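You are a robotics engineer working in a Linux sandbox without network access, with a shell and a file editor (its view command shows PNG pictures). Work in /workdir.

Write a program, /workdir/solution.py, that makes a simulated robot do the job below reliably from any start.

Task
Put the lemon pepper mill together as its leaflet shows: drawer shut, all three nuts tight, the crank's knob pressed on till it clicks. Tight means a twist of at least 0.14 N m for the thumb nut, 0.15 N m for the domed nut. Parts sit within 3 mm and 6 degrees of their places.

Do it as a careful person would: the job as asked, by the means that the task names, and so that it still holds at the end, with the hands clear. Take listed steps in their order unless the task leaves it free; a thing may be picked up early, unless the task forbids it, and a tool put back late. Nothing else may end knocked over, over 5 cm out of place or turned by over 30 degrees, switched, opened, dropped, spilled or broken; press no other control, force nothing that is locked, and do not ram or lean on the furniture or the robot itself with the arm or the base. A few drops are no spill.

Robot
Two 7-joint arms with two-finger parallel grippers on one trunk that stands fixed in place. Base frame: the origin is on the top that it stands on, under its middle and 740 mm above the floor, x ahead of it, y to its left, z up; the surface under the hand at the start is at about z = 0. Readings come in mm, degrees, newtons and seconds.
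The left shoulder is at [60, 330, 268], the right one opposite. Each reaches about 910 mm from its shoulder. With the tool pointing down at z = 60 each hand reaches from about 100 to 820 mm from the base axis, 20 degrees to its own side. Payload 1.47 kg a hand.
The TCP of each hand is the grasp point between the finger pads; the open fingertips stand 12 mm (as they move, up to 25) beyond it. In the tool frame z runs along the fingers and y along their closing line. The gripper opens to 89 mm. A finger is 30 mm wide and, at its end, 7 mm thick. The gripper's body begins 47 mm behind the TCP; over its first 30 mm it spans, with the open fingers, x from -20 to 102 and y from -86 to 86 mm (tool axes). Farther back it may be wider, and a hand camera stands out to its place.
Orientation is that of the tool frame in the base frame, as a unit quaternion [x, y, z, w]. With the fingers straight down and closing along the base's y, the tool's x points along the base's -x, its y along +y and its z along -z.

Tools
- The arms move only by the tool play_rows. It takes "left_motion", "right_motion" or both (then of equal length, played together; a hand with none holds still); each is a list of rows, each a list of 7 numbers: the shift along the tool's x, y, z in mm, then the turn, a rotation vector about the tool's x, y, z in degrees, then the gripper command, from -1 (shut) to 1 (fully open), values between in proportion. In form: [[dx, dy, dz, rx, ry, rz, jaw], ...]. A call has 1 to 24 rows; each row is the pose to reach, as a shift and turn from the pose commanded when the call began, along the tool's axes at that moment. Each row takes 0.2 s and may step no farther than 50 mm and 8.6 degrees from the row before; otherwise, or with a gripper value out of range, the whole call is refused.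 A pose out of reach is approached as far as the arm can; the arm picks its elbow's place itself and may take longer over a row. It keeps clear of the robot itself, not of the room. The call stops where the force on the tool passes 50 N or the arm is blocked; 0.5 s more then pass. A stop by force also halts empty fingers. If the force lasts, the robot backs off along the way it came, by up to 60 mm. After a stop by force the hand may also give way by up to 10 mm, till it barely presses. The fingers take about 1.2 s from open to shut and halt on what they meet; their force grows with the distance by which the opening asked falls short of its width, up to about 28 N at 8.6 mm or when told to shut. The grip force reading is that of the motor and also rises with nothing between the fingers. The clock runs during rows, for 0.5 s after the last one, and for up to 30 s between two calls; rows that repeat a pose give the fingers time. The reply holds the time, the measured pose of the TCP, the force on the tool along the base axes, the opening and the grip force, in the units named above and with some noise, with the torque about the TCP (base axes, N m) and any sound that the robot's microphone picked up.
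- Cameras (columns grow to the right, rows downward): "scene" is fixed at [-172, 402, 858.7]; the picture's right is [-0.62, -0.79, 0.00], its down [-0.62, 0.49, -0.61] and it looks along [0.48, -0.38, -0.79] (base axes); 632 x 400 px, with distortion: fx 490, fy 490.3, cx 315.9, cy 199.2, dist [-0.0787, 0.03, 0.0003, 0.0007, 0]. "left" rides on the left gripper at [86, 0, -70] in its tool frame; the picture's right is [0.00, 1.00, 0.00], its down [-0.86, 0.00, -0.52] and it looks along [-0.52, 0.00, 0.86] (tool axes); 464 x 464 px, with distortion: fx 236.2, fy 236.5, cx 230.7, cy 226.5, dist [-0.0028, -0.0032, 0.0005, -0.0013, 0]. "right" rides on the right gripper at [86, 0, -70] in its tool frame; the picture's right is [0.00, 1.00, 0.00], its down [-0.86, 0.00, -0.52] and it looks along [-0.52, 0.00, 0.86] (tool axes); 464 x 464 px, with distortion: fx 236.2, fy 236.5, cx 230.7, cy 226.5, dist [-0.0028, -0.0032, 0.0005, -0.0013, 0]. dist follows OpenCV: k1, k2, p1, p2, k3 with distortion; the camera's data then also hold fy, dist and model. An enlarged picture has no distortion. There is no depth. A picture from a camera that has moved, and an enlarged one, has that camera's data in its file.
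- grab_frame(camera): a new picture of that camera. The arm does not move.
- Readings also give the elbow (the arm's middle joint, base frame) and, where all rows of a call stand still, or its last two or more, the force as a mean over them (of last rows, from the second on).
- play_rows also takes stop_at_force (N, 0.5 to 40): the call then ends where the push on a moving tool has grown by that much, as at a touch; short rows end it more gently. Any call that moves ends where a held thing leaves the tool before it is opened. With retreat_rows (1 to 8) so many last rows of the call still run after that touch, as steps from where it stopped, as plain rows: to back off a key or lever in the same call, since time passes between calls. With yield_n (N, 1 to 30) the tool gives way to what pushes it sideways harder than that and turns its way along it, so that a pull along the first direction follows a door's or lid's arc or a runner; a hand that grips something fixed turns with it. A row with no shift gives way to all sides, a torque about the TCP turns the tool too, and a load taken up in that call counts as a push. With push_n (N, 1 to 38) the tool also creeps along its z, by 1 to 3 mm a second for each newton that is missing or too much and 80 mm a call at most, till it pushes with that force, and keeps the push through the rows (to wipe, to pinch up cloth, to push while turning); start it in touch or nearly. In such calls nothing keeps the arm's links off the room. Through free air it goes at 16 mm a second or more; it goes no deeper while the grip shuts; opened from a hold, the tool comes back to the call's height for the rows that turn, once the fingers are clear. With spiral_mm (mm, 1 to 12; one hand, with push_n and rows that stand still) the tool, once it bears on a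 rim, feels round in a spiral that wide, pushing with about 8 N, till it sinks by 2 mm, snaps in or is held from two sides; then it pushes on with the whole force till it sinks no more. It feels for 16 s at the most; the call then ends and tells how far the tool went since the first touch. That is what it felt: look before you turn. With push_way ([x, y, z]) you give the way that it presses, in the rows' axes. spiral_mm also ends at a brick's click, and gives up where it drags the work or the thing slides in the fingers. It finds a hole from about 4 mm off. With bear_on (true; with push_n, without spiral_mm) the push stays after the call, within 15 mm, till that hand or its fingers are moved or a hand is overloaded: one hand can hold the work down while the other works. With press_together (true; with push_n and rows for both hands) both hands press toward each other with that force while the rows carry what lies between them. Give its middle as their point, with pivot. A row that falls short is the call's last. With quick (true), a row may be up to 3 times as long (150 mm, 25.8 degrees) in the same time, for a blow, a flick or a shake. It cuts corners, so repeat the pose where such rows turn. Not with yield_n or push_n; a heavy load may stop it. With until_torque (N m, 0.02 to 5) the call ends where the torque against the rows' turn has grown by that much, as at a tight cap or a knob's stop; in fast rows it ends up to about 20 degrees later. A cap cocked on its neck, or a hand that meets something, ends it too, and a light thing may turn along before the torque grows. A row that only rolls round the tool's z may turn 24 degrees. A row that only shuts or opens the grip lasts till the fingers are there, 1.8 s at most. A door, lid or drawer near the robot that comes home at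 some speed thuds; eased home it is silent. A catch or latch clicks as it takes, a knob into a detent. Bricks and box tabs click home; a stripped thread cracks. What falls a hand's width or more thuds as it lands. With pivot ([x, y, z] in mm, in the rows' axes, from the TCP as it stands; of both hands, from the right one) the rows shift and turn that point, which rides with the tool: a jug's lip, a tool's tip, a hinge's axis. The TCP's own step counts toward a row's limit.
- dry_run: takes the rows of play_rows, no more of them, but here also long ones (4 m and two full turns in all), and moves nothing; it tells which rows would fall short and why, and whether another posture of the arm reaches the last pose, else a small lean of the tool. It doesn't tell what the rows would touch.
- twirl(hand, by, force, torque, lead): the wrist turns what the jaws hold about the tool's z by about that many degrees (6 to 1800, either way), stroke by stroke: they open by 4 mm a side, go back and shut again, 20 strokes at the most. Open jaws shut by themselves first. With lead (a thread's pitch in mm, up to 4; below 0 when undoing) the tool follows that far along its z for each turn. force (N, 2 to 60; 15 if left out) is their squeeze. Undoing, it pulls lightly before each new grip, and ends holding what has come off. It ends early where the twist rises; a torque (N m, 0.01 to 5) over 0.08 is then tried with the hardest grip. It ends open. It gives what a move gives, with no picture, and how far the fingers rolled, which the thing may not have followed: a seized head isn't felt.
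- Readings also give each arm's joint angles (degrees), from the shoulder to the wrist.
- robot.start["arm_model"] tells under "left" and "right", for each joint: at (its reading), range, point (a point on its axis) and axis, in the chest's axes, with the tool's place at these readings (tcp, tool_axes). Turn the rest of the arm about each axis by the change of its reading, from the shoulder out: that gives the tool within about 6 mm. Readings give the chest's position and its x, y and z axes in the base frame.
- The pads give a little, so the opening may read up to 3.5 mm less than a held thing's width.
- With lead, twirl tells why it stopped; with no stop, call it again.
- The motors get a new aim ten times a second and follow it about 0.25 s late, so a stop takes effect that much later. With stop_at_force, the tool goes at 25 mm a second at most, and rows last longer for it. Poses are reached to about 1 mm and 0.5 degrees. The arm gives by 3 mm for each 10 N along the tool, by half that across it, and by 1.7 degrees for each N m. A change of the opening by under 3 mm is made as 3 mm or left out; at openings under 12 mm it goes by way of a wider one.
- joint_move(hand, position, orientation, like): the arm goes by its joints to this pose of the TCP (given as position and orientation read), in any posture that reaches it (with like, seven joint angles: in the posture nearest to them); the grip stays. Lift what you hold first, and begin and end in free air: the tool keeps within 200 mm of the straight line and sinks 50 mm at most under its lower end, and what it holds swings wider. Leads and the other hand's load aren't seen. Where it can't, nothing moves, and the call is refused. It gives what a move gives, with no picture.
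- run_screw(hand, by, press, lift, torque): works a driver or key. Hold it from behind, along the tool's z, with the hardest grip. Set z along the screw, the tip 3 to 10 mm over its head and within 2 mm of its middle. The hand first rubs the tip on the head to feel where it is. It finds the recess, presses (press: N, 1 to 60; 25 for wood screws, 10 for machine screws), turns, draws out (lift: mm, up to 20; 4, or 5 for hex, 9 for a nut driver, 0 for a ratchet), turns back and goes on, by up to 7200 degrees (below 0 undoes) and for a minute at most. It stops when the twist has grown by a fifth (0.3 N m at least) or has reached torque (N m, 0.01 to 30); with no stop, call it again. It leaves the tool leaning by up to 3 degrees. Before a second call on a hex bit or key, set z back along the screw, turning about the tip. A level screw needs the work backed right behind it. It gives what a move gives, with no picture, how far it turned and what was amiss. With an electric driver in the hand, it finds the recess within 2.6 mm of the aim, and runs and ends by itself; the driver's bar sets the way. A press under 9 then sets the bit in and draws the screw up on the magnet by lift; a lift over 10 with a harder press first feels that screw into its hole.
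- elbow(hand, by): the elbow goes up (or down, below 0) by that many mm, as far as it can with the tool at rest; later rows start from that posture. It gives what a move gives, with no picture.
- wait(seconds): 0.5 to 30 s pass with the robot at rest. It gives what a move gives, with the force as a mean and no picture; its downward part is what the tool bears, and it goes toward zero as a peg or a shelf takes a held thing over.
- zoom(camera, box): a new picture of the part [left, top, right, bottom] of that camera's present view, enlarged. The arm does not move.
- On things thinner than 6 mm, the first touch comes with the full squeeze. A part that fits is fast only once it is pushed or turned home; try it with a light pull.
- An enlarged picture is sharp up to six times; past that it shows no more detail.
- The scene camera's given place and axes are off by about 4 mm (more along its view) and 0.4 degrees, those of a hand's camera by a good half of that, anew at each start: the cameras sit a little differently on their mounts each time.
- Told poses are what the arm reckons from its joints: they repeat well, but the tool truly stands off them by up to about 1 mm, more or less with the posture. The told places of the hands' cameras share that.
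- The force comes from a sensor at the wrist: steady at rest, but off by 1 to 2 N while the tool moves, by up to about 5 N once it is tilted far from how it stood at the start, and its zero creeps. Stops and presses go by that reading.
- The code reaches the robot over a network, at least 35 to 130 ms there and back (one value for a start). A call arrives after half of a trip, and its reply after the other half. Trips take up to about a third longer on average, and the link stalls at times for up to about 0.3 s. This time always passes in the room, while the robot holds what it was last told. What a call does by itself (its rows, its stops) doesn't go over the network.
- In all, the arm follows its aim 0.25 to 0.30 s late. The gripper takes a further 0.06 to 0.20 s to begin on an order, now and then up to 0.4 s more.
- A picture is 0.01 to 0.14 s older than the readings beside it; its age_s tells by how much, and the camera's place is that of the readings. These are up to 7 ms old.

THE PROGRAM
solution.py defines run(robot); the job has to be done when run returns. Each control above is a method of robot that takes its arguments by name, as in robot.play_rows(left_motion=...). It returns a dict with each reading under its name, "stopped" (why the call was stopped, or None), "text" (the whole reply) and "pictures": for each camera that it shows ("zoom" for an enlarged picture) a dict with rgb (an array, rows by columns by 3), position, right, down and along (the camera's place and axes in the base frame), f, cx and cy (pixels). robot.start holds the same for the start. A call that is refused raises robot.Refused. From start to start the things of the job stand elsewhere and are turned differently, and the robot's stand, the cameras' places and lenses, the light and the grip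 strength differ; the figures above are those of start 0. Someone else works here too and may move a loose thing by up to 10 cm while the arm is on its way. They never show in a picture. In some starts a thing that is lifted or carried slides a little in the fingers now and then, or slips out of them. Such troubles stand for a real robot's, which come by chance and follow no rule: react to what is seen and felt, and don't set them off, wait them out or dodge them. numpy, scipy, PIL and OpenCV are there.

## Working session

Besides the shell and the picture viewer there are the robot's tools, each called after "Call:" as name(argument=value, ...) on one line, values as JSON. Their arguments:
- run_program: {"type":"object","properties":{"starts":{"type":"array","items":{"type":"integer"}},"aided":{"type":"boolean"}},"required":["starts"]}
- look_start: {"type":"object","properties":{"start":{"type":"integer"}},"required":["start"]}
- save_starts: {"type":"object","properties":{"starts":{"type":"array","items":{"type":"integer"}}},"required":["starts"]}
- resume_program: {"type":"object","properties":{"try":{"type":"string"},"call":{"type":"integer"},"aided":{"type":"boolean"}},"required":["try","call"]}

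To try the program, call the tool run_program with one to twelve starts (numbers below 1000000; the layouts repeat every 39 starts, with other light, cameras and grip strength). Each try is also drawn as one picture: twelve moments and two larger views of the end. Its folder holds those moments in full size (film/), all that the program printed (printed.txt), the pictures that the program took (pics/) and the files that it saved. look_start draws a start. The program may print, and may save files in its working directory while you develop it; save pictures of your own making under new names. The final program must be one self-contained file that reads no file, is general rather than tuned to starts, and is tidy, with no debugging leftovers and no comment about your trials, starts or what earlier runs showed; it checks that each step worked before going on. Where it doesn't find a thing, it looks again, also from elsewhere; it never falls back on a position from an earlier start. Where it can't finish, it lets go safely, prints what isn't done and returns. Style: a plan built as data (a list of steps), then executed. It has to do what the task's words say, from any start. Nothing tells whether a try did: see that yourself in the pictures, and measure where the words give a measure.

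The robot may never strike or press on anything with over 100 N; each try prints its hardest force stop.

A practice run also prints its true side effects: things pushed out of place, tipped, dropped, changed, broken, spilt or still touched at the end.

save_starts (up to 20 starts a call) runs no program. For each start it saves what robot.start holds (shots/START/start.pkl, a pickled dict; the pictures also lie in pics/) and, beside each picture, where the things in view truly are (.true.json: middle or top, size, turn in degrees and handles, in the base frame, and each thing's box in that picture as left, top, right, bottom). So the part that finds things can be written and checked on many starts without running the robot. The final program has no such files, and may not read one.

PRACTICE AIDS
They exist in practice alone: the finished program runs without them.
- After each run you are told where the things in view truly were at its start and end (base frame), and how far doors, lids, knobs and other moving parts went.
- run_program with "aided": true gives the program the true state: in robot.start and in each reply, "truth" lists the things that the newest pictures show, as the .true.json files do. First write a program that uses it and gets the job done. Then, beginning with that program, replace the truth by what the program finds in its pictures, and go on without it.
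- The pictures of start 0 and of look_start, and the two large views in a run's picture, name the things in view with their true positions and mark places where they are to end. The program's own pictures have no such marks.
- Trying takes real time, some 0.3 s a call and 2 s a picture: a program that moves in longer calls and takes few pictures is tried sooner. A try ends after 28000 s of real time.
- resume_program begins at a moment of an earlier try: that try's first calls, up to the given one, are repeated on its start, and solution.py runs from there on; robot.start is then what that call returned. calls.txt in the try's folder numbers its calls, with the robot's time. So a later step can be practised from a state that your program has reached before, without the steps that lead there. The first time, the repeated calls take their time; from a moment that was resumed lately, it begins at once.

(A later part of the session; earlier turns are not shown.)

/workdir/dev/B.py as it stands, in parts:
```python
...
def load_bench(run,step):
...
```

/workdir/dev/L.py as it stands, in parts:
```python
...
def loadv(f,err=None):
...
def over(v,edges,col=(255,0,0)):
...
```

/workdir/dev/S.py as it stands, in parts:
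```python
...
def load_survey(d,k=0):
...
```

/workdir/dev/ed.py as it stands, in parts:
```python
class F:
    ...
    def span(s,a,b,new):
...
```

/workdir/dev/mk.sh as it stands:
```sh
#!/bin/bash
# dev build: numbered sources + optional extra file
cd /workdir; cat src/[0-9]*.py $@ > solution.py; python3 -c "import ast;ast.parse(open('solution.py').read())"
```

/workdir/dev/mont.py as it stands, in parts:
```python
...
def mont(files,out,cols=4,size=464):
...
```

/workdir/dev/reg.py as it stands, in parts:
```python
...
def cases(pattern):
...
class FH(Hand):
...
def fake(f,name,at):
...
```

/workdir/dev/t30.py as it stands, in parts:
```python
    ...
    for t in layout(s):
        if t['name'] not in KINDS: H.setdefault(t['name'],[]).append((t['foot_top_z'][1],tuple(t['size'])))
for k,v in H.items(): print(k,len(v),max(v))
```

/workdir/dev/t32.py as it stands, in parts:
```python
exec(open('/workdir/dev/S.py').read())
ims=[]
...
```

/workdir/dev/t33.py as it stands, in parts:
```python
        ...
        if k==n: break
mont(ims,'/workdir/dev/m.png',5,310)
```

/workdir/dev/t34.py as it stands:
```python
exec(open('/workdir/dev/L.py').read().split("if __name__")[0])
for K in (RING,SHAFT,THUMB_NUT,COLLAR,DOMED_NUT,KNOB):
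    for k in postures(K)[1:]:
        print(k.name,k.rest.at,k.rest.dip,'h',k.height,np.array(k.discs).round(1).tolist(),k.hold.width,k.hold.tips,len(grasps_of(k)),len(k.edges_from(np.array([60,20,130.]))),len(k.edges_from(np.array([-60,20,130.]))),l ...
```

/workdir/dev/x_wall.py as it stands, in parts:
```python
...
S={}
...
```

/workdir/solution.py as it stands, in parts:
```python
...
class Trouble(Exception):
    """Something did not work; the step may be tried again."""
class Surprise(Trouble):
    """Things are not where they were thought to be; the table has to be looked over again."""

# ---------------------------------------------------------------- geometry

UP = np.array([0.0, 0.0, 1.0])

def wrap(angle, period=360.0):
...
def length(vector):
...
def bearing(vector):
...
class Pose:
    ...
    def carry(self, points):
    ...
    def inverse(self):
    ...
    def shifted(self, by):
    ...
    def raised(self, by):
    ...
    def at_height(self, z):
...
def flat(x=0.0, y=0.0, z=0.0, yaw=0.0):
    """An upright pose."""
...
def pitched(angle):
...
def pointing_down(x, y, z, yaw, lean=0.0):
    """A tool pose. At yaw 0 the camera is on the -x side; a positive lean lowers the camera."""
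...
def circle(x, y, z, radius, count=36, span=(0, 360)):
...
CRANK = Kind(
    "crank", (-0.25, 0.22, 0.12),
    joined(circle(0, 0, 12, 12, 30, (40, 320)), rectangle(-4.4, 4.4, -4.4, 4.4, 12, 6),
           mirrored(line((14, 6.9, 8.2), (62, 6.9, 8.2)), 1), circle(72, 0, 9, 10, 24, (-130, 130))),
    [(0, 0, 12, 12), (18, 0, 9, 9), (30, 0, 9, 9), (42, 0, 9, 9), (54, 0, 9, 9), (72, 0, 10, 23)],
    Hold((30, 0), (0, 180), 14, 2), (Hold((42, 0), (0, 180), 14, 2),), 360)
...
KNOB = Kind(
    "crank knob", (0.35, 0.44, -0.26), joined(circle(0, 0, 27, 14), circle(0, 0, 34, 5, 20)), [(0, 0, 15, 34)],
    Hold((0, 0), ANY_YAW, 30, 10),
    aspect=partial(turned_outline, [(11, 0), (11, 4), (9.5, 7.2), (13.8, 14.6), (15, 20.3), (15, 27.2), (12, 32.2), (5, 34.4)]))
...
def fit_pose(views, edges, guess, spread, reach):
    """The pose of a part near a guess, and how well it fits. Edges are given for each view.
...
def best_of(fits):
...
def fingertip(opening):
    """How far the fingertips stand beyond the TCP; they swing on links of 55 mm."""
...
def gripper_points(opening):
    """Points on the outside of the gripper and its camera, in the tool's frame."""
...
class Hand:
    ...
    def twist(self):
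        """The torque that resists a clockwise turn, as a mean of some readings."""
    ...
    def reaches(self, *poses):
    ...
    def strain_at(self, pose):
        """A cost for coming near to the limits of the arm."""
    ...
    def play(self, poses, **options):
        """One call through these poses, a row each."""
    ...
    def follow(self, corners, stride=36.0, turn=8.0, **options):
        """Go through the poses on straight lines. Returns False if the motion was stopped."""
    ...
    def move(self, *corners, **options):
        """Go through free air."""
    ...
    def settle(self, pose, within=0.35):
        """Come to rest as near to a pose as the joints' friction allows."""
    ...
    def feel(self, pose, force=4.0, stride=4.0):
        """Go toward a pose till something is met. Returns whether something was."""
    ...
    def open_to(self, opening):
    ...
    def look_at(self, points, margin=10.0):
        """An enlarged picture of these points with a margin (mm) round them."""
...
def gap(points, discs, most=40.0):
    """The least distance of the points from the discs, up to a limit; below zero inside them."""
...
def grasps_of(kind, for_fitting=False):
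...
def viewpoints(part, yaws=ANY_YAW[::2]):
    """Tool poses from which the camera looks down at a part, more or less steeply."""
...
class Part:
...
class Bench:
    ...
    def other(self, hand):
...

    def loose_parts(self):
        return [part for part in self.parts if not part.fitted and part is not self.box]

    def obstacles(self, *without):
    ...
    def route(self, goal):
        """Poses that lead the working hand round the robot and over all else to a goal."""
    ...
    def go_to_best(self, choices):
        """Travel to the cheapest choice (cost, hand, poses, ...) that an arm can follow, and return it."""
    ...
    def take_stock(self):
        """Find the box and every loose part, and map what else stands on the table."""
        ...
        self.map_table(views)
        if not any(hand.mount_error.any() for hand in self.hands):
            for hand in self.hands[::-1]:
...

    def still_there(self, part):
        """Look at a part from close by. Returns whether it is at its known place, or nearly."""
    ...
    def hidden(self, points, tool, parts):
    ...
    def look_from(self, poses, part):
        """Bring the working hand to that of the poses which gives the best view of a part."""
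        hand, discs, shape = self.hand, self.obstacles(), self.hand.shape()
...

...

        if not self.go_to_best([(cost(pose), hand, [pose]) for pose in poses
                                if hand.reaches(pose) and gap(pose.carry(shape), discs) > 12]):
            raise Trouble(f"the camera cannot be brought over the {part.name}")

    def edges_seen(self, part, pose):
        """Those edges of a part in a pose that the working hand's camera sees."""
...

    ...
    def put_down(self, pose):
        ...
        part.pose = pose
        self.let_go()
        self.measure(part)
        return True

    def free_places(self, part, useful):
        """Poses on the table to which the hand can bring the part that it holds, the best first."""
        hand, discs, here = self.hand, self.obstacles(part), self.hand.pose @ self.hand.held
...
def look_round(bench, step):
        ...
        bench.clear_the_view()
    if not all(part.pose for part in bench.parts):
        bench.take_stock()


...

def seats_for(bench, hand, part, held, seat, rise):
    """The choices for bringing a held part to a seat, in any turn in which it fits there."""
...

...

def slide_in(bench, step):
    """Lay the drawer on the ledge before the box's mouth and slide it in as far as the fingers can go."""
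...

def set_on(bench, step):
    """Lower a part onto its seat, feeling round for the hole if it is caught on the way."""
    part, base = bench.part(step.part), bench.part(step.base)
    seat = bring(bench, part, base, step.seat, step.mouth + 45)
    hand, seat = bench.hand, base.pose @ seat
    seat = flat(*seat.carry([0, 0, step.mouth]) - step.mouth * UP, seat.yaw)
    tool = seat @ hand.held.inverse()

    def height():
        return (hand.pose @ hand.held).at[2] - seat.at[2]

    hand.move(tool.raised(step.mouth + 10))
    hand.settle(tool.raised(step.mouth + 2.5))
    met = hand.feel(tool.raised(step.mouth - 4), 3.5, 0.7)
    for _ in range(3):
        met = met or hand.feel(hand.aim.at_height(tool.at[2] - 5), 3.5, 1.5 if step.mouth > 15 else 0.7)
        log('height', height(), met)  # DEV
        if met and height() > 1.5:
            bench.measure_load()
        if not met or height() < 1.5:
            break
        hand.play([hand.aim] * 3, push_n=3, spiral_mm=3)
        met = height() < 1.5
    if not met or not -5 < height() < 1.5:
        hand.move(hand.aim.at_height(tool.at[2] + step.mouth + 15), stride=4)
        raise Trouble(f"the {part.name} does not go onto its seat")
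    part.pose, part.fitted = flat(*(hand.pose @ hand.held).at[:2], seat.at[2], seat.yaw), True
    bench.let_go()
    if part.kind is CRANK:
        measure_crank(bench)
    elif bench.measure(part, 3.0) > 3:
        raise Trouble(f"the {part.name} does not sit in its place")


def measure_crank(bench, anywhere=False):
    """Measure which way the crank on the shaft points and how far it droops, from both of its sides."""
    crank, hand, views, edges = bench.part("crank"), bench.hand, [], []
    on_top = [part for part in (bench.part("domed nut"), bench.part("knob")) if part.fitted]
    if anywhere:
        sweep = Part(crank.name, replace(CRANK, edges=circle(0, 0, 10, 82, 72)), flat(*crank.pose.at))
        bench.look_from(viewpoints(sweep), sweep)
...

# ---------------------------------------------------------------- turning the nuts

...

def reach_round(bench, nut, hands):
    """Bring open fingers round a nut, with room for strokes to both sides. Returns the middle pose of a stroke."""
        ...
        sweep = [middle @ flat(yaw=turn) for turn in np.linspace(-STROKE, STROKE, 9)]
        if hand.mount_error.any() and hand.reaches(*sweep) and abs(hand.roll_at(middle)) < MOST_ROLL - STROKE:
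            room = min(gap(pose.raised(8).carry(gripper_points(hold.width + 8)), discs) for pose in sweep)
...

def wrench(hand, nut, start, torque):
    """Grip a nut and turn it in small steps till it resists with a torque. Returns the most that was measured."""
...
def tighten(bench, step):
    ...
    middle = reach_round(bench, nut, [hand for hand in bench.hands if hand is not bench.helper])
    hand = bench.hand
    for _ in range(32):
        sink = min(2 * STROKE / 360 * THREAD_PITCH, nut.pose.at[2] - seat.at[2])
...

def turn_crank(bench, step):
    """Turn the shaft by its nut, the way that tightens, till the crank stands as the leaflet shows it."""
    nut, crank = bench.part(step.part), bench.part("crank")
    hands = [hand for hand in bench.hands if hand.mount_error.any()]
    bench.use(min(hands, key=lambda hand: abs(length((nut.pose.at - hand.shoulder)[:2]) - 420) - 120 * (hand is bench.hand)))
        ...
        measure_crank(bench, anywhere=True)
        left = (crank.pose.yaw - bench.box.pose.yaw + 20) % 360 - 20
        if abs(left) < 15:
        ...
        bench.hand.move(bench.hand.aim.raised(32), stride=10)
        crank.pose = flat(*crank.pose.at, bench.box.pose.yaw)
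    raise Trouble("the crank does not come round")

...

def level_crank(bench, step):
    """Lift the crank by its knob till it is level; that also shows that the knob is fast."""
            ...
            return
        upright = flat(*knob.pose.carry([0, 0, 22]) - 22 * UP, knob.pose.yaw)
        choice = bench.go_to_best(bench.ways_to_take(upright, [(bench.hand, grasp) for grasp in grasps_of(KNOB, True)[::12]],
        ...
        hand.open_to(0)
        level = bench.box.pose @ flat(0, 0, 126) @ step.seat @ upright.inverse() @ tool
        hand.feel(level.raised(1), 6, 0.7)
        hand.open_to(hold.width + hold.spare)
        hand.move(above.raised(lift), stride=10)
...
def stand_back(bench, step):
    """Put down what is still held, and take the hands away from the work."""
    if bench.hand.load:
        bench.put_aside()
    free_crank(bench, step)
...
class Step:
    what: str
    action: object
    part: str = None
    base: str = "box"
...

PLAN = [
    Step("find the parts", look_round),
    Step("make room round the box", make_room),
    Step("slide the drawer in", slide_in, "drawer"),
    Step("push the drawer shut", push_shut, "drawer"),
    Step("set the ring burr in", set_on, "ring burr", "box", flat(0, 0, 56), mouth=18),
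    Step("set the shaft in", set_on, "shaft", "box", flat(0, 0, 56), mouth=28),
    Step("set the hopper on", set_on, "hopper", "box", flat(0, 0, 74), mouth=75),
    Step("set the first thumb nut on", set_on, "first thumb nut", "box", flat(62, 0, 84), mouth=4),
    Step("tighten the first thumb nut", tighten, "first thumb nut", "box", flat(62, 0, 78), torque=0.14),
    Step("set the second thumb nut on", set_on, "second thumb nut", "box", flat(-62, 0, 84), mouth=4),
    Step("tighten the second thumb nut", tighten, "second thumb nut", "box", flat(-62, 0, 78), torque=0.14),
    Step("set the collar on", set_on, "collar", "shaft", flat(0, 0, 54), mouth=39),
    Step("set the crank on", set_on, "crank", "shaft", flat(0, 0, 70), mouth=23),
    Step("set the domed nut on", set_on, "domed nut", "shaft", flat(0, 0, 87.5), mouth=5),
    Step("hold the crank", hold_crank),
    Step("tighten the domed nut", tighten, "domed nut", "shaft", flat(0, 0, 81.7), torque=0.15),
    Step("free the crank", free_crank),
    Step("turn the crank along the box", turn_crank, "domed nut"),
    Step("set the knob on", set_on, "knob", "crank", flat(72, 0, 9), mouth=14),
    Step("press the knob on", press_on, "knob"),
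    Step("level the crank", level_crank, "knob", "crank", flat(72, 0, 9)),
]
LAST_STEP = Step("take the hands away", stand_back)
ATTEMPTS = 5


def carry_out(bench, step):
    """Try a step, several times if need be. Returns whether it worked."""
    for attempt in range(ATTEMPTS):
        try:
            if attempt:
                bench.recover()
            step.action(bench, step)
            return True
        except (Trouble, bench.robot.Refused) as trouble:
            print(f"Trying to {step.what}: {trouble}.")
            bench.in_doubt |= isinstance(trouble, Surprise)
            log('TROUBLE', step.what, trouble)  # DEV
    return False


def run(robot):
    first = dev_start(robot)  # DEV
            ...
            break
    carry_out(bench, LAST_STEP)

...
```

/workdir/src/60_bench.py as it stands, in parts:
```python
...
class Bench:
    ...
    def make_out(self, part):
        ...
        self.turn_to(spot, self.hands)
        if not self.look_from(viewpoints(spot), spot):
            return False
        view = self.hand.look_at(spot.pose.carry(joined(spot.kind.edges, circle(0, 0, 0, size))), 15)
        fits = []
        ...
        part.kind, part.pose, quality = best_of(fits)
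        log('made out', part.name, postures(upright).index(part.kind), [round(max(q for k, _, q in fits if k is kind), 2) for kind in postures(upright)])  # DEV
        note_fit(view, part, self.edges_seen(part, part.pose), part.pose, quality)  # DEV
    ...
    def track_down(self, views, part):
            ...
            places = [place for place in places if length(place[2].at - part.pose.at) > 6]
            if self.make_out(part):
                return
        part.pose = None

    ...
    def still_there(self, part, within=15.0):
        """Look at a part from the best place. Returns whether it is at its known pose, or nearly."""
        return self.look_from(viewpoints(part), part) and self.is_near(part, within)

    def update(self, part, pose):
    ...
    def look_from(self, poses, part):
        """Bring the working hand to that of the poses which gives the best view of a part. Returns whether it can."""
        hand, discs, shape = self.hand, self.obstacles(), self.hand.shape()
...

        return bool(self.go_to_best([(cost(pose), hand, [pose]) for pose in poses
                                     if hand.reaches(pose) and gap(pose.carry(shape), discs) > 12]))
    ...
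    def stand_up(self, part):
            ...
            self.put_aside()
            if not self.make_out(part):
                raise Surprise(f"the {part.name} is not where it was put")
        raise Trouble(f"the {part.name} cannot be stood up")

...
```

```bash
cd /workdir && cat > /tmp/e3.py <<'EOF'
import sys; sys.path.insert(0,'dev'); from ed import F
with F('10') as f:
    f.rep('''

# ---------------------------------------------------------------- geometry''','''

class OutOfSight(Trouble):
    """The camera cannot be brought to where it would see a thing."""


# ---------------------------------------------------------------- geometry''')
with F('60') as f:
    f.rep('''        if not self.look_from(viewpoints(spot), spot):
            return False
''','''        self.look_from(viewpoints(spot), spot)
''')
    f.rep('''            if self.make_out(part):
                return
''','''            with suppress(OutOfSight):
                if self.make_out(part):
                    return
''')
    f.rep('''        return self.look_from(viewpoints(part), part) and self.is_near(part, within)
''','''        with suppress(OutOfSight):
            self.look_from(viewpoints(part), part)
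            return self.is_near(part, within)
        return False
''')
    f.rep('''gives the best view of a part. Returns whether it can."""''','''gives the best view of a part."""''')
    f.span('        return bool(self.go_to_best([(cost(pose), hand, [pose])','    def edges_seen','''        if not self.go_to_best([(cost(pose), hand, [pose]) for pose in poses
                                if hand.reaches(pose) and gap(pose.carry(shape), discs) > 12]):
            raise OutOfSight(f"the camera cannot be brought over the {part.name}")

''')
    f.rep('''        self.let_go()
        return True
''','''        self.let_go()
        part.handled = not self.is_near(part, 12)
        if part.handled and not self.make_out(part):
            raise Surprise(f"the {part.name} is not where it was put")
        return True
''')
    f.rep('''            if not self.make_out(part):
                raise Surprise(f"the {part.name} is not where it was put")
        raise Trouble''','''            if not self.make_out(part):
                raise Surprise(f"it is not clear how the {part.name} lies")
        raise Trouble''')
with F('70') as f:
    f.rep('''    if not all(part.pose for part in bench.parts):
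        bench.take_stock()
''','''    if not all(part.pose for part in bench.parts):
        bench.take_stock()
''')
    f.span('def seats_for(','def slide_in(','''def turns_on_seat(bench, kind, seat):
    """The turns in which a part may go on its seat, each with a cost. The crank is to point where it can be held."""
    if kind is not CRANK:
        return dict.fromkeys(range(0, 360, int(kind.symmetry) or 15), 0.0)
    return {turn: min([50.0] + [choice[0] for choice in crank_holds(bench, seat @ flat(yaw=turn))]) for turn in range(0, 360, 90)}


def seats_for(bench, hand, part, held, seat, turns, rise):
    """The choices for bringing a held part to a seat in one of the turns."""
    hold, discs = part.kind.hold, bench.obstacles(part)
    for turn, cost in turns.items():
        tool = seat @ flat(yaw=turn) @ held.inverse()
        if hand.reaches(tool, tool.raised(rise)):
            room = gap(tool.raised(4).carry(gripper_points(hold.width + 12)), discs)
            if room > 4:
                yield cost + hand.strain_at(tool) + 30 / room, hand, [tool.raised(rise), tool], turn


def bring(bench, part, base, seat, rise):
    """Fetch a part and hold it over its seat on a base part. Returns the seat, turned as the part is to go on."""
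    bench.stand_up(part)
    turns = turns_on_seat(bench, part.kind, base.pose @ seat)
    offers = [(hand, grasp) for hand, grasp in product(bench.fitters(), grasps_of(part.kind, True))
              if any(seats_for(bench, hand, part, grasp.tool.inverse(), base.pose @ seat, turns, rise))]
    if not offers:
        raise Trouble(f"no hand can bring the {part.name} to its place")
    bench.take_as_offered(part, offers)
    hand = bench.hand
    choice = bench.go_to_best(seats_for(bench, hand, part, hand.held, base.pose @ seat, turns, rise))
    if choice is None:
        raise Trouble(f"the arm cannot bring the {part.name} to its place")
    for thing in dict.fromkeys([bench.box, base]):
        bench.look_from([hand.aim, *viewpoints(thing, [hand.aim.yaw])], thing)
        bench.measure(thing, 3.0 if thing is bench.box else 2.0)
    hand.move(*bench.route(choice[2][0]))
    bench.measure_load()
    return seat @ flat(yaw=choice[3])


''')
    f.span('def set_on(','# ---------------------------------------------------------------- turning the nuts','''def set_on(bench, step):
    """Lower a part onto its seat. If it is caught on the way, aim anew, and then feel round for the hole."""
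    part, base = bench.part(step.part), bench.part(step.base)
    if part.fitted:
        return
    seat = bring(bench, part, base, step.seat, step.mouth + 45)
    hand, seat = bench.hand, base.pose @ seat
    seat = flat(*seat.carry([0, 0, step.mouth]) - step.mouth * UP, seat.yaw)

    def tool(z):
        return seat.raised(z) @ hand.held.inverse()

    def height():
        return (hand.pose @ hand.held).at[2] - seat.at[2]

    hand.move(tool(step.mouth + 10))
    hand.settle(tool(step.mouth + 2.5))
    met = hand.feel(tool(step.mouth - 4), 3.5, 0.7)
    for attempt in range(5):
        met = met or hand.feel(hand.aim.at_height(tool(-5).at[2]), 3.5, 1.5 if step.mouth > 15 else 0.7)
        log('height', height(), met)  # DEV
        if met and height() > 1.5:
            bench.measure_load()
        if not met or height() < 1.5:
            break
        if attempt:
            hand.play([hand.aim] * 3, push_n=3, spiral_mm=3)
        else:
            hand.move(hand.aim.raised(2.5))
            hand.settle(tool(height()))
        met = height() < 1.5
    if not met or not -5 < height() < 1.5:
        hand.move(hand.aim.at_height(tool(step.mouth + 15).at[2]), stride=4)
        raise Trouble(f"the {part.name} does not go onto its seat")
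    part.pose, part.fitted = flat(*(hand.pose @ hand.held).at[:2], seat.at[2], seat.yaw), True
    bench.let_go()


def check_seat(bench, step):
    """See that a part has stayed where it was set."""
    part = bench.part(step.part)
    if not bench.is_near(part, 3, 3.0) and not bench.still_there(part, 4):
        part.fitted = False
        raise Surprise(f"the {part.name} does not sit in its place")


def fit_crank(bench):
    """Measure the crank on the shaft from both of its sides. Returns whether it is about where it was."""
    crank, hand, views, edges = bench.part("crank"), bench.hand, [], []
    on_top = [part for part in (bench.part("domed nut"), bench.part("knob")) if part.fitted]
    yaws = [crank.pose.yaw + turn for turn in range(0, 360, 45)]
    for side in (-50, 50):
        bench.look_from([pose.shifted(side * crank.pose.axes[:, 1]) for pose in viewpoints(crank, yaws)], crank)
        edges.append(CRANK.edges[~bench.hidden(crank.pose.carry(CRANK.edges[:, 0]), hand.pose, on_top)])
        views.append(hand.look_at(crank.pose.carry(CRANK.edges)))
        yaws = [hand.aim.yaw]
    pose, quality = best_of(fit_pose(views, edges, crank.pose @ flat(yaw=turn), (1, 1, 0.5, 0, 4, 4), 5.0) for turn in (0, -6, 6))
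    note_fit(views[1], crank, edges[1], pose, quality)  # DEV
    if quality > 0.55:
        crank.pose = pose
    return quality > 0.55


def measure_crank(bench, step):
    """Measure which way the crank on the shaft points and how far it droops."""
    if fit_crank(bench):
        return
    crank = bench.part("crank")
    sweep = Part(crank.name, replace(CRANK, edges=circle(0, 0, 10, 82, 72)), flat(*crank.pose.at))
    bench.look_from(viewpoints(sweep), sweep)
    view = bench.hand.look_at(sweep.pose.carry(sweep.kind.edges))
    arm = CRANK.edges[CRANK.edges[:, 0, 0] > 20]
    turn = best_of(fit_pose([view], [arm], sweep.pose @ flat(yaw=turn) @ pitched(3), (1, 1, 0, 0, 2, 6), 6.0)
                   for turn in range(0, 360, 6))[0].yaw
    crank.pose = sweep.pose @ flat(yaw=turn) @ pitched(3)
    if not fit_crank(bench):
        raise Surprise("the crank is not seen on the shaft")


''')
    f.rep("def reach_round(bench, nut, hands):","def reach_round(bench, nut, hands):")
    f.rep("        if hand.mount_error.any() and hand.reaches(*sweep)","        if hand.reaches(*sweep)")
    f.span('def wrench(','def turn_crank(','''def wrench(hand, nut, start):
    """Grip a nut and turn it in small steps, also where the fingers slide round it. Returns the torque that it held."""
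    hand.move(start, turn=23)
    idle, torques = hand.twist(), []
    grip(hand, nut)
    for turn in np.arange(6.5, 92, 6.5):
        hand.follow([start @ flat(yaw=turn)], turn=3.3)
        torques.append(hand.torque[2] - idle)
    log('wrench', nut.name, np.array(torques), '%.2f' % idle)  # DEV
    hand.open_to(nut.kind.hold.width + 8)
    return max(torques)


def tighten(bench, step):
    """Run a nut down in quick strokes till it is snug, then in slow ones till it holds well over its torque thrice."""
    nut, seat = bench.part(step.part), bench.part(step.base).pose @ step.seat
    middle = reach_round(bench, nut, [hand for hand in bench.fitters() if hand is not bench.helper])
    hand, held = bench.hand, [0.0]
    for _ in range(40):
        start, sink = middle @ flat(yaw=-STROKE), min(2 * STROKE / 360 * THREAD_PITCH, nut.pose.at[2] - seat.at[2])
        snug = held[-1] > 0.1 or stroke(hand, nut, start, middle @ flat(0, 0, sink, STROKE))
        held.append(wrench(hand, nut, start) if snug else 0.0)
        if min(held[-3:]) > 1.5 * step.torque:
            break
        middle, nut.pose = middle.raised(-sink), nut.pose.raised(-sink)
    else:
        raise Trouble(f"the {nut.name} does not come tight")
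    hand.move(hand.aim.raised(32), stride=10)
    nut.pose = nut.pose.at_height(seat.at[2])
    if not bench.is_near(nut, 3, 3.0) and not bench.still_there(nut, 4):
        raise Surprise(f"the {nut.name} is not down on its seat")


CRANK_LEVEL = 126.0                # the height of the crank's underside on the shaft


def crank_holds(bench, pose):
    """The choices for taking the end of the crank in a pose from the side, out of the way of the other hand."""
    discs = bench.obstacles(bench.part("crank"))
    for hand, aside in product(bench.hands, range(-45, 46, 15)):
        tool = pointing_down(*pose.carry([72, 0, 6]), pose.yaw + 180 + aside, 60) @ flat(z=10 - fingertip(20))
        outside, turner = tool @ flat(z=-40), bench.other(hand)
        askew, distance = abs(wrap(tool.yaw - bearing(pose.at - hand.shoulder))), length((pose.at - turner.shoulder)[:2])
        if turner in bench.fitters() and 245 < distance < 660 and askew < 80 and hand.reaches(tool, outside):
            room = min(gap(end.carry(gripper_points(36)), discs) for end in (tool, outside))
            if room > 2:
                yield hand.strain_at(tool) + 20 / room + abs(aside) / 45 + abs(distance - 420) / 100, hand, [outside, tool]


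def hold_crank(bench, step):
    """Hold the crank level by its end, so that the shaft cannot turn with its nut."""
    crank = bench.part("crank")
    bench.turn_to(crank, bench.fitters())
    measure_crank(bench, step)
    choice = bench.go_to_best(crank_holds(bench, crank.pose))
    if choice is None:
        raise Trouble("no hand can get at the crank's end")
    hand = bench.hand
    hand.open_to(36)
    if hand.feel(choice[2][1]):
        raise Trouble("the fingers met something on their way to the crank")
    hand.open_to(0)
    log('crank held', hand.side, hand.opening, hand.force, 'cost %.1f' % choice[0])  # DEV
    if abs(hand.opening - 19) > 4:
        raise Trouble("the fingers did not close on the crank as they should")
    hand.move(flat(*crank.pose.at[:2], CRANK_LEVEL, crank.pose.yaw) @ crank.pose.inverse() @ hand.aim, stride=2, turn=2)
    bench.helper = hand


def free_crank(bench, step):
    bench.dismiss_helper()


''')
    f.span('    hands = [hand for hand in bench.hands if hand.mount_error.any()]','        left = (crank','''    bench.turn_to(nut, bench.fitters())
    for _ in range(5):
        measure_crank(bench, step)
''')
    f.rep("        crank.pose = flat(*crank.pose.at, bench.box.pose.yaw)\n","        crank.pose = flat(*crank.pose.at, bench.box.pose.yaw) @ pitched(crank.pose.dip)\n")
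    f.span('def level_crank(','        upright = flat(','''def true_crank(bench, step):
    """Bring the crank by its knob to be level and right along the box; that also shows that the knob is fast."""
    knob, crank, box, hold = bench.part(step.part), bench.part("crank"), bench.box, KNOB.hold
    if not bench.still_there(box):
        raise Surprise("the box is not where it was")
    for _ in range(3):
        measure_crank(bench, step)
        knob.pose, level = crank.pose @ step.seat, flat(*crank.pose.at[:2], CRANK_LEVEL, box.pose.yaw + 1.2)
        lift = step.seat.at[0] * np.sin(np.radians(crank.pose.dip))
        if abs(crank.pose.dip) < 1.5 and abs(wrap(crank.pose.yaw - level.yaw)) < 1.5:
            return
''')
    f.rep('''        level = bench.box.pose @ flat(0, 0, 126) @ step.seat @ upright.inverse() @ tool
        hand.feel(level.raised(1), 6, 0.7)
''','''        hand.feel(level.raised(min(1, lift / 2)) @ step.seat @ upright.inverse() @ tool, 6, 0.7)
''')
    f.span('    if bench.hand.load:\n        bench.put_aside()','    hand = bench.hand\n    hand.move(*bench.route(hand.around','''    bench.free_hands()
''')
with F('60') as f:
    f.rep('''    def loose_parts(self):''','''    def fitters(self):
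        """The hands whose cameras are known well enough for fitting parts."""
        return [hand for hand in self.hands if hand.mount_error.any()]

    def loose_parts(self):''')
    f.rep("        if not any(hand.mount_error.any() for hand in self.hands):","        if not self.fitters():")
with F('80') as f:
    f.rep("    action: object\n","    actions: tuple                 # after trouble they are tried again from the first\n")
    f.span('PLAN = [','def run(','''PLAN = [
    Step("find the parts", (look_round,)),
    Step("slide the drawer in", (make_room, slide_in), "drawer"),
    Step("push the drawer shut", (push_shut,), "drawer"),
    Step("set the ring burr in", (set_on, check_seat), "ring burr", "box", flat(0, 0, 56), mouth=18),
    Step("set the shaft in", (set_on, check_seat), "shaft", "box", flat(0, 0, 56), mouth=28),
    Step("set the hopper on", (set_on, check_seat), "hopper", "box", flat(0, 0, 74), mouth=75),
    Step("set the first thumb nut on", (set_on, check_seat), "first thumb nut", "box", flat(62, 0, 84), mouth=4),
    Step("tighten the first thumb nut", (tighten,), "first thumb nut", "box", flat(62, 0, 78), torque=0.14),
    Step("set the second thumb nut on", (set_on, check_seat), "second thumb nut", "box", flat(-62, 0, 84), mouth=4),
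    Step("tighten the second thumb nut", (tighten,), "second thumb nut", "box", flat(-62, 0, 78), torque=0.14),
    Step("set the collar on", (set_on, check_seat), "collar", "shaft", flat(0, 0, 54), mouth=39),
    Step("set the crank on", (set_on, measure_crank), "crank", "shaft", flat(0, 0, 70), mouth=23),
    Step("set the domed nut on", (set_on, check_seat), "domed nut", "shaft", flat(0, 0, 87.5), mouth=5),
    Step("tighten the domed nut", (hold_crank, tighten, free_crank), "domed nut", "shaft", flat(0, 0, 81.7), torque=0.15),
    Step("turn the crank along the box", (turn_crank,), "domed nut"),
    Step("set the knob on", (set_on, check_seat), "knob", "crank", flat(72, 0, 9), mouth=14),
    Step("press the knob on", (press_on,), "knob"),
    Step("true the crank", (true_crank,), "knob", "crank", flat(72, 0, 9)),
]
LAST_STEP = Step("take the hands away", (stand_back,))
ATTEMPTS = 8


def carry_out(bench, step, recover):
    """Try a step, several times if need be. Returns whether it worked."""
    for attempt in range(ATTEMPTS):
        try:
            if attempt:
                recover()
            for action in step.actions:
                action(bench, step)
            return True
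        except (Trouble, bench.robot.Refused) as trouble:
            print(f"Trying to {step.what}: {trouble}.")
            bench.in_doubt |= isinstance(trouble, Surprise)
            log('TROUBLE', step.what, trouble)  # DEV
    return False


''')
    f.rep("carry_out(bench, step):\n            print","carry_out(bench, step, bench.recover):\n            print")
    f.rep("carry_out(bench, LAST_STEP)","carry_out(bench, LAST_STEP, bench.free_hands)")
EOF
python3 /tmp/e3.py && dev/mk.sh && python3 -m pyflakes solution.py 2>&1 | head; python3 dev/t34.py | cut -c1-200; ls runs | tail -22; grep -h "fit crank\|fit box" runs/032*/trace.txt | tail -8 | cut -c1-200; tail -30 runs/032*/printed.txt; ls runs/032*/ | grep -v pkl
```

```text
python3.13: No module named pyflakes
ring burr [-14.   0.  22.] 90.0 h 44.0 [[-11.0, -18.0, 5.0, 44.0], [-11.0, -12.9, 5.0, 44.0], [-11.0, -7.7, 5.0, 44.0], [-11.0, -2.6, 5.0, 44.0], [-11.0, 2.6, 5.0, 44.0], [-11.0, 7.7, 5.0, 44.0], [-11
ring burr [ 0.  0. 28.] 7.016709298534876e-15 h 28 [[0, 0, 22, 28]] 44 18.5 168 72 72 72
burr shaft [-46.06   0.    15.71] 82.12881806316895 h 30.296905289160133 [[-43.1, -11.0, 5.0, 30.3], [-43.1, -6.6, 5.0, 30.3], [-43.1, -2.2, 5.0, 30.3], [-43.1, 2.2, 5.0, 30.3], [-43.1, 6.6, 5.0, 30.3
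thumb nut [-8.  0. 11.] 90.0 h 22.0 [[-5.0, -7.0, 5.0, 22.0], [-5.0, -2.3, 5.0, 22.0], [-5.0, 2.3, 5.0, 22.0], [-5.0, 7.0, 5.0, 22.0], [-1.7, -7.0, 5.0, 22.0], [-1.7, -2.3, 5.0, 22.0], [-1.7, 2.3, 5.0
thumb nut [ 0.  0. 16.] 7.016709298534876e-15 h 16 [[0, 0, 11, 16]] 22 6 168 56 56 56
setting collar [-7.  0. 15.] 90.0 h 30.0 [[-4.0, -11.0, 5.0, 30.0], [-4.0, -6.6, 5.0, 30.0], [-4.0, -2.2, 5.0, 30.0], [-4.0, 2.2, 5.0, 30.0], [-4.0, 6.6, 5.0, 30.0], [-4.0, 11.0, 5.0, 30.0], [-1.3, -1
domed nut [-10.     0.    11.55] 90.0 h 23.08706896551724 [[-7.0, -7.1, 5.0, 22.7], [-7.0, -2.4, 5.0, 22.7], [-7.0, 2.4, 5.0, 22.7], [-7.0, 7.1, 5.0, 22.7], [-3.5, -7.5, 5.0, 23.0], [-3.5, -2.5, 5.0, 
crank knob [-17.   0.  15.] 90.0 h 30.0 [[-14.0, -7.0, 5.0, 26.0], [-14.0, -2.3, 5.0, 26.0], [-14.0, 2.3, 5.0, 26.0], [-14.0, 7.0, 5.0, 26.0], [-8.4, -6.3, 5.0, 25.3], [-8.4, -2.1, 5.0, 25.3], [-8.4, 
040_start76
041_start115
041_start154
041_start193
041_start37
042_start115
042_start154
042_start232
042_start37
043_start115
043_start154
043_start232
043_start37
044_start115
044_start154
044_start232
044_start37
045_start115
045_start154
045_start232
045_start37
046_start115
## fit box [341.34 -37.91   0.  ] yaw -118.2 tilt 0.0 q 0.99 n 110 moved [ 0.3  -0.03  0.  ] 0.0 TRUE-est [ 0.66 -0.09  0.  ] dyaw 0.2 tilt 0
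## fit box [341.15 -37.87   0.  ] yaw -118.2 tilt 0.0 q 0.97 n 136 moved [-0.18  0.04  0.  ] 0.0 TRUE-est [ 0.85 -0.13  0.  ] dyaw 0.2 tilt 0
## fit box [340.77 -37.88   0.  ] yaw -118.4 tilt 0.0 q 0.99 n 124 moved [-0.38 -0.    0.  ] -0.2 TRUE-est [ 1.23 -0.12  0.  ] dyaw 0.4 tilt 0
## fit box [341.   -37.95   0.  ] yaw -118.4 tilt 0.0 q 1.00 n 96 moved [ 0.23 -0.07  0.  ] 0.0 TRUE-est [ 1.   -0.05  0.  ] dyaw 0.4 tilt 0
## fit box [340.62 -38.06   0.  ] yaw -118.4 tilt 0.0 q 1.00 n 96 moved [-0.38 -0.1   0.  ] -0.0 TRUE-est [1.38 0.06 0.  ] dyaw 0.4 tilt 0
## fit box [340.56 -38.25   0.  ] yaw -118.4 tilt 0.0 q 1.00 n 82 moved [-0.06 -0.19  0.  ] 0.0 TRUE-est [1.44 0.25 0.  ] dyaw 0.4 tilt 0
## fit box [340.99 -38.34   0.  ] yaw -118.4 tilt 0.0 q 1.00 n 77 moved [ 0.44 -0.09  0.  ] -0.0 TRUE-est [1.01 0.34 0.  ] dyaw 0.4 tilt 0
## fit box [340.86 -38.17   0.  ] yaw -118.4 tilt 0.0 q 1.00 n 85 moved [-0.14  0.17  0.  ] 0.0 TRUE-est [1.14 0.17 0.  ] dyaw 0.4 tilt 0
runs/032_start37/:
calls.txt
film
film.png
pics
printed.txt
solution.py
trace.txt

runs/032_start45/:
calls.txt
film
film.png
pics
printed.txt
solution.py
trace.txt

runs/032_start47/:
calls.txt
film
film.png
pics
printed.txt
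solution.py
trace.txt

runs/032_start62/:
calls.txt
film
film.png
pics
printed.txt
solution.py
trace.txttail: option used in invalid context -- 3
```

```bash
cd /workdir && cat > /tmp/e4.py <<'EOF'
import sys; sys.path.insert(0,'dev'); from ed import F
with F('60') as f:
    f.rep('''        in_place = self.box.pose and self.still_there(self.box)
''','''        if self.box.pose:
            self.turn_to(self.box, self.fitters() or self.hands)
        in_place = self.box.pose and self.still_there(self.box)
''')
EOF
python3 /tmp/e4.py; cat > dev/t35.py <<'EOF'
exec(open('/workdir/dev/B.py').read())
b=load_bench('032_start37',1); b.clutter=np.zeros((0,4))
for h in b.hands: h.mount_error=np.ones(6)
def build(b,site):
    for p in b.parts: p.pose=None
    b.box.pose=site
    for n,s in (('hopper',flat(0,0,74)),('shaft',flat(0,0,56)),('first thumb nut',flat(62,0,78)),('second thumb nut',flat(-62,0,78)),('collar',flat(0,0,110)),('domed nut',flat(0,0,143.5)),('drawer',DRAWER_SHUT)):
        b.part(n).pose=site@s
for x in range(180,620,60):
    row=''
    for y in range(-300,501,50):
        res=[]
        for yaw in range(0,180,15):
            site=flat(x,y,0,yaw); studs=site.carry([[-62,0,0],[72,0,0]])
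            W=[h for h in b.hands if all(245<length((s-h.shoulder)[:2])<640 for s in studs) and 330<length((site.at-b.other(h).shoulder)[:2])<870]
            if not W: continue
            build(b,site); res.append(min(turns_on_seat(b,CRANK,site@flat(0,0,126)).values()))
        row+='%9s'%('-' if not res else '%.0f/%d'%(np.median(res),sum(r>=50 for r in res)))
    print(x,row)
EOF
python3 dev/t35.py
cat > dev/t36.py <<'EOF'
exec(open('/workdir/dev/reg.py').read())
rng=np.random.default_rng(0)
def note_fit(*a): pass
OUT=[]
def log(*a): OUT.append(a)
from collections import defaultdict
by=defaultdict(list)
for c in cases('0[34]*'): by[PARTS[c[1]].name].append(c)
def mo(b,p):
    b.turn_to=lambda *a:None; b.look_from=lambda *a:None; b.hands=[]
    return b.make_out(p)
for k,C in by.items():
    if not PARTS[C[0][1]].profile: continue
    C=[c for c in C if c[2][2]<5]; E=[]; t0=time.time()
    for c in C[::max(1,len(C)//14)]:
        r=fake(*c)
        if not r: continue
        b,p,v=r
        if v.d['opening']<p.kind.hold.width+5: continue
        p.pose=p.pose@flat(*rng.uniform(-3,3,2)); mo(b,p); E.append('%d %s'%(OUT[-1][2],np.array(OUT[-1][3])))
    print(k,'%.1fs'%((time.time()-t0)/max(1,len(E))),E)
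EOF
python3 dev/t36.py
```

```text
180         -        -        -        -      2/0      2/0      2/0      2/0      2/0        -        -        -        -        -        -        -        -
240         -        -        -      2/0      2/0      1/0      2/0      1/0      2/0      2/0        -        -        -        -        -        -      5/0
300         -      3/0      3/0      2/0      2/0      1/0      1/0      1/0      2/0      2/0      3/0      3/0        -        -      4/0      4/0      4/0
360       3/0      3/0      2/0      2/0      2/0      1/0      1/0      1/0      2/0      2/0      2/0      2/0      3/0      3/0      3/0      3/0        -
420       2/0      2/0      2/0      2/0      1/0      2/0      2/0      2/0      1/0      2/0      2/0      2/0      2/0      3/0      3/0      3/0        -
480       2/0      2/0      2/0      2/0      2/0      2/0      2/0      2/0      2/0      2/0      2/0      2/0      2/0      2/0      2/0        -        -
540       2/0      2/0      2/0      2/0      2/0      3/0      3/0      3/0      2/0      2/0      2/0      2/0      2/0      3/0        -        -        -
600       3/0      3/0      3/0      3/0      3/0      3/0      3/0      3/0      3/0      3/0      3/0      3/0      3/0      3/0        -        -        -
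ring burr 6.5s ['0 [1.08 0.32 0.51]', '0 [1.   0.3  0.49]', '0 [1.08 0.32 0.5 ]', '0 [1.02 0.33 0.5 ]', '0 [1.08 0.35 0.53]', '0 [1.08 0.35 0.61]', '0 [0.94 0.35 0.47]', '0 [1.08 0.32 0.57]', '0 [0.97 0.37 0.5 ]']
burr shaft 5.4s ['0 [1.04 0.41]', '0 [1.06 0.4 ]', '0 [1.05 0.38]', '0 [1.08 0.4 ]', '0 [1.04 0.36]', '0 [1.08 0.31]', '0 [1.06 0.36]', '0 [1.06 0.36]', '0 [1.01 0.38]']
thumb nut 7.7s ['0 [1.08 0.5  0.41]', '0 [1.08 0.52 0.34]', '0 [1.08 0.5  0.36]', '0 [1.08 0.45 0.36]', '0 [1.04 0.5  0.36]', '1 [0.31 0.53 0.25]', '0 [1.08 0.52 0.38]', '0 [1.06 0.49 0.36]', '0 [1.08 0.5  0.36]', '0 [1.08 0.53 0.36]']
setting collar 7.0s ['0 [1.03 0.36]', '0 [1.08 0.37]']
domed nut 6.1s ['0 [1.01 0.78]', '0 [0.97 0.79]', '0 [0.96 0.74]', '0 [0.96 0.77]', '0 [0.98 0.79]', '0 [0.95 0.76]', '0 [0.93 0.72]', '0 [0.95 0.8 ]', '0 [0.95 0.79]', '0 [0.97 0.81]', '0 [0.96 0.81]', '0 [0.92 0.79]', '0 [0.98 0.78]', '0 [0.96 0.77]', '0 [0.94 0.77]', '0 [0.97 0.72]']
crank knob 5.4s ['0 [1.08 0.36]']
```

```bash
cd /workdir && cat > dev/t37.py <<'EOF'
exec(open('/workdir/dev/reg.py').read()); exec(open('/workdir/dev/S.py').read().split('\n',1)[1])
def note_fit(*a): pass
VERBOSE=True
d='/workdir/runs/043_start232'; ims=[]
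for n in ('040','056','072'):
    v=loadv(glob.glob(d+'/v%s_*'%n)[0]); b=Bench.__new__(Bench); b.hand=FH(v); b.box=None
    t=[t for t in v.d['truth'] if t['name']=='ring burr'][0]; print(t)
    p=Part('ring',RING,flat(*t['centre'][:2],t['foot_top_z'][0])); b.parts=[p]
    b.turn_to=lambda *a:None; b.look_from=lambda *a:None; b.hands=[]
    b.make_out(p); print(ps(p.pose)); ims.append(over(v,p.pose.carry(b.edges_seen(p,p.pose))))
V=load_survey(d,1); t0=time.time()
for k in postures(RING):
    print([(round(float(s),2),ps(p)) for s,p in sightings(V,k,np.ones(GRID.shape[:2],bool))],time.time()-t0)
mont(ims,'/workdir/dev/m.png',3,480)
EOF
python3 dev/t37.py
```

```text
{'name': 'ring burr', 'centre': [412.0, 342.0, 22.0], 'size': [44.0, 44.0, 28.0], 'yaw': -98.0, 'tilt': 90, 'foot_top_z': [-7.0, 52.0]}
## made out ring 1 [np.float64(0.27), np.float64(0.52), np.float64(0.18)]
[412.23 345.74  -7.  ] yaw -7.9 tilt 0.0
{'name': 'ring burr', 'centre': [412.0, 342.0, 22.0], 'size': [44.0, 44.0, 28.0], 'yaw': -98.0, 'tilt': 90, 'foot_top_z': [-7.0, 52.0]}
## made out ring 1 [np.float64(0.23), np.float64(0.47), np.float64(0.17)]
[410.18 338.76  -7.  ] yaw -7.0 tilt 0.0
{'name': 'ring burr', 'centre': [412.0, 342.0, 22.0], 'size': [44.0, 44.0, 28.0], 'yaw': -98.0, 'tilt': 90, 'foot_top_z': [-7.0, 52.0]}
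## made out ring 1 [np.float64(0.29), np.float64(0.69), np.float64(0.19)]
[411.59 347.77  -7.  ] yaw -7.9 tilt 0.0
[(0.78, '[411. 342.   0.] yaw 0.0 tilt 0.0')] 0.2045731544494629
[(0.77, '[411. 342.   0.] yaw 80.0 tilt 0.0')] 2.6625585556030273
[(0.78, '[411. 342.   0.] yaw 0.0 tilt 0.0')] 2.8617191314697266
```

View /workdir/dev/m.png

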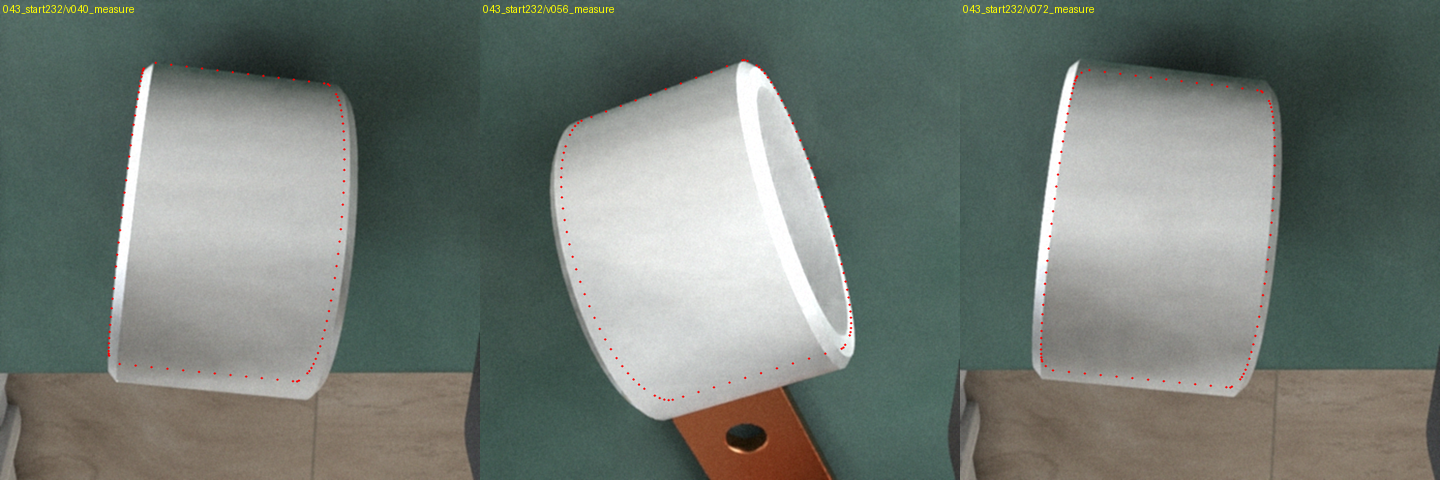

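```bash
cd /workdir && sed -i "s/,t\['foot_top_z'\]\[0\])); b.parts/,0)); b.parts/" dev/t37.py && sed -i 's/\[round(max(q for k, _, q in fits if k is kind), 2) for kind in postures(upright)\]/np.array([max(q for k, _, q in fits if k is kind) for kind in postures(upright)])/' src/60_bench.py && python3 dev/t37.py | grep -v "^{" ; cat > dev/x_tip.py <<'EOF'

TRUTH=[None]; JOB=[None]
_note=Hand.note
def note(self,reply,aim=None):
    TRUTH[0]=reply.get('truth') or TRUTH[0]; _note(self,reply,aim)
Hand.note=note
def note_fit(view, part, edges, pose, quality):
    T = [t for t in (LAST[0] or []) if KINDS.get(t['name']) is part.kind.upright]
    t = min(T, key=lambda t: length(t['centre'] - pose.at)) if T else {}
    log('fit', part.name, postures(part.kind.upright).index(part.kind), ps(pose), 'q %.2f n %d' % (quality, len(edges)), 'moved', pose.at - part.pose.at, 'TRUE', t.get('centre'), t.get('yaw'), t.get('tilt'))
    pickle.dump(pose.carry(edges), open('e%03d.pkl' % COUNT[0], 'wb'))
def tip(bench, step):
    part=bench.part(step.part); P=postures(part.kind.upright)
    while P.index(part.kind)<step.mouth:
        kind=part.kind; nxt=P[P.index(kind)+1]
        if kind is P[0]:
            base=SHAFT.other_holds[0] if kind is SHAFT else kind.hold
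            fake=replace(kind,other_holds=(replace(base,tips=max(8,kind.height/2-6),leans=RIGHTING_LEANS),))
        else:
            a,b=kind.other_holds; fake=replace(kind,other_holds=(replace(a,at=(-5,0),yaws=(0,)),replace(b,at=(-1,0),yaws=(180,))))
        bench.take_as_offered(part,[o for o in bench.any_grasp(fake) if o[1].hold in fake.other_holds])
        hand=bench.hand; part.kind=nxt
        hand.held=hand.held@flat(yaw=bearing(hand.held.axes[2]))@kind.rest@nxt.rest.inverse()
        bench.put_aside()
        log('x tipped',part.name,P.index(part.kind))
def photos(bench,step):
    part=bench.part(step.part); y=bench.hand.aim.yaw
    for d in (0,70,140,220):
        with suppress(Trouble):
            bench.look_from(viewpoints(part,[y+d]),part); bench.is_near(part,0)
def resurvey(bench,step):
    for n,_ in JOB[0]: bench.part(n).handled=True
    bench.take_stock()
_run=run
def run(robot):
    global STOP_AT,ATTEMPTS
    import os
    for v in range(4):
        try: os.mkdir('/workdir/dev/claim/%d'%v); break
        except FileExistsError: pass
    J=JOB[0]=[[('ring burr',2)],[('first thumb nut',2)],[('domed nut',1),('collar',1)],[('shaft',1),('knob',1)]][v]
    log('x variant',J); ATTEMPTS=2
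    PLAN[1:]=[s for n,q in J for s in (Step('tip '+n,(tip,),n,mouth=q),Step('photo',(photos,),n))]+[Step('survey',(resurvey,))]+[Step('stand up '+n,(lambda b,s:b.stand_up(b.part(s.part)),),n) for n,q in J]
    STOP_AT=99
    _run(robot)
EOF
rm -rf dev/claim; mkdir dev/claim; dev/mk.sh dev/x_tip.py
```

```text
## made out ring 1 [0.23 1.   0.15]
[411.35 342.05   0.  ] yaw -7.6 tilt 0.0
## made out ring 1 [0.27 1.   0.17]
[411.74 341.94   0.  ] yaw -7.6 tilt 0.0
## made out ring 1 [0.22 1.   0.17]
[411.34 342.22   0.  ] yaw -7.6 tilt 0.0
[(0.78, '[411. 342.   0.] yaw 0.0 tilt 0.0')] 0.18727421760559082
[(0.77, '[411. 342.   0.] yaw 80.0 tilt 0.0')] 2.5495855808258057
[(0.78, '[411. 342.   0.] yaw 0.0 tilt 0.0')] 2.725644588470459
```

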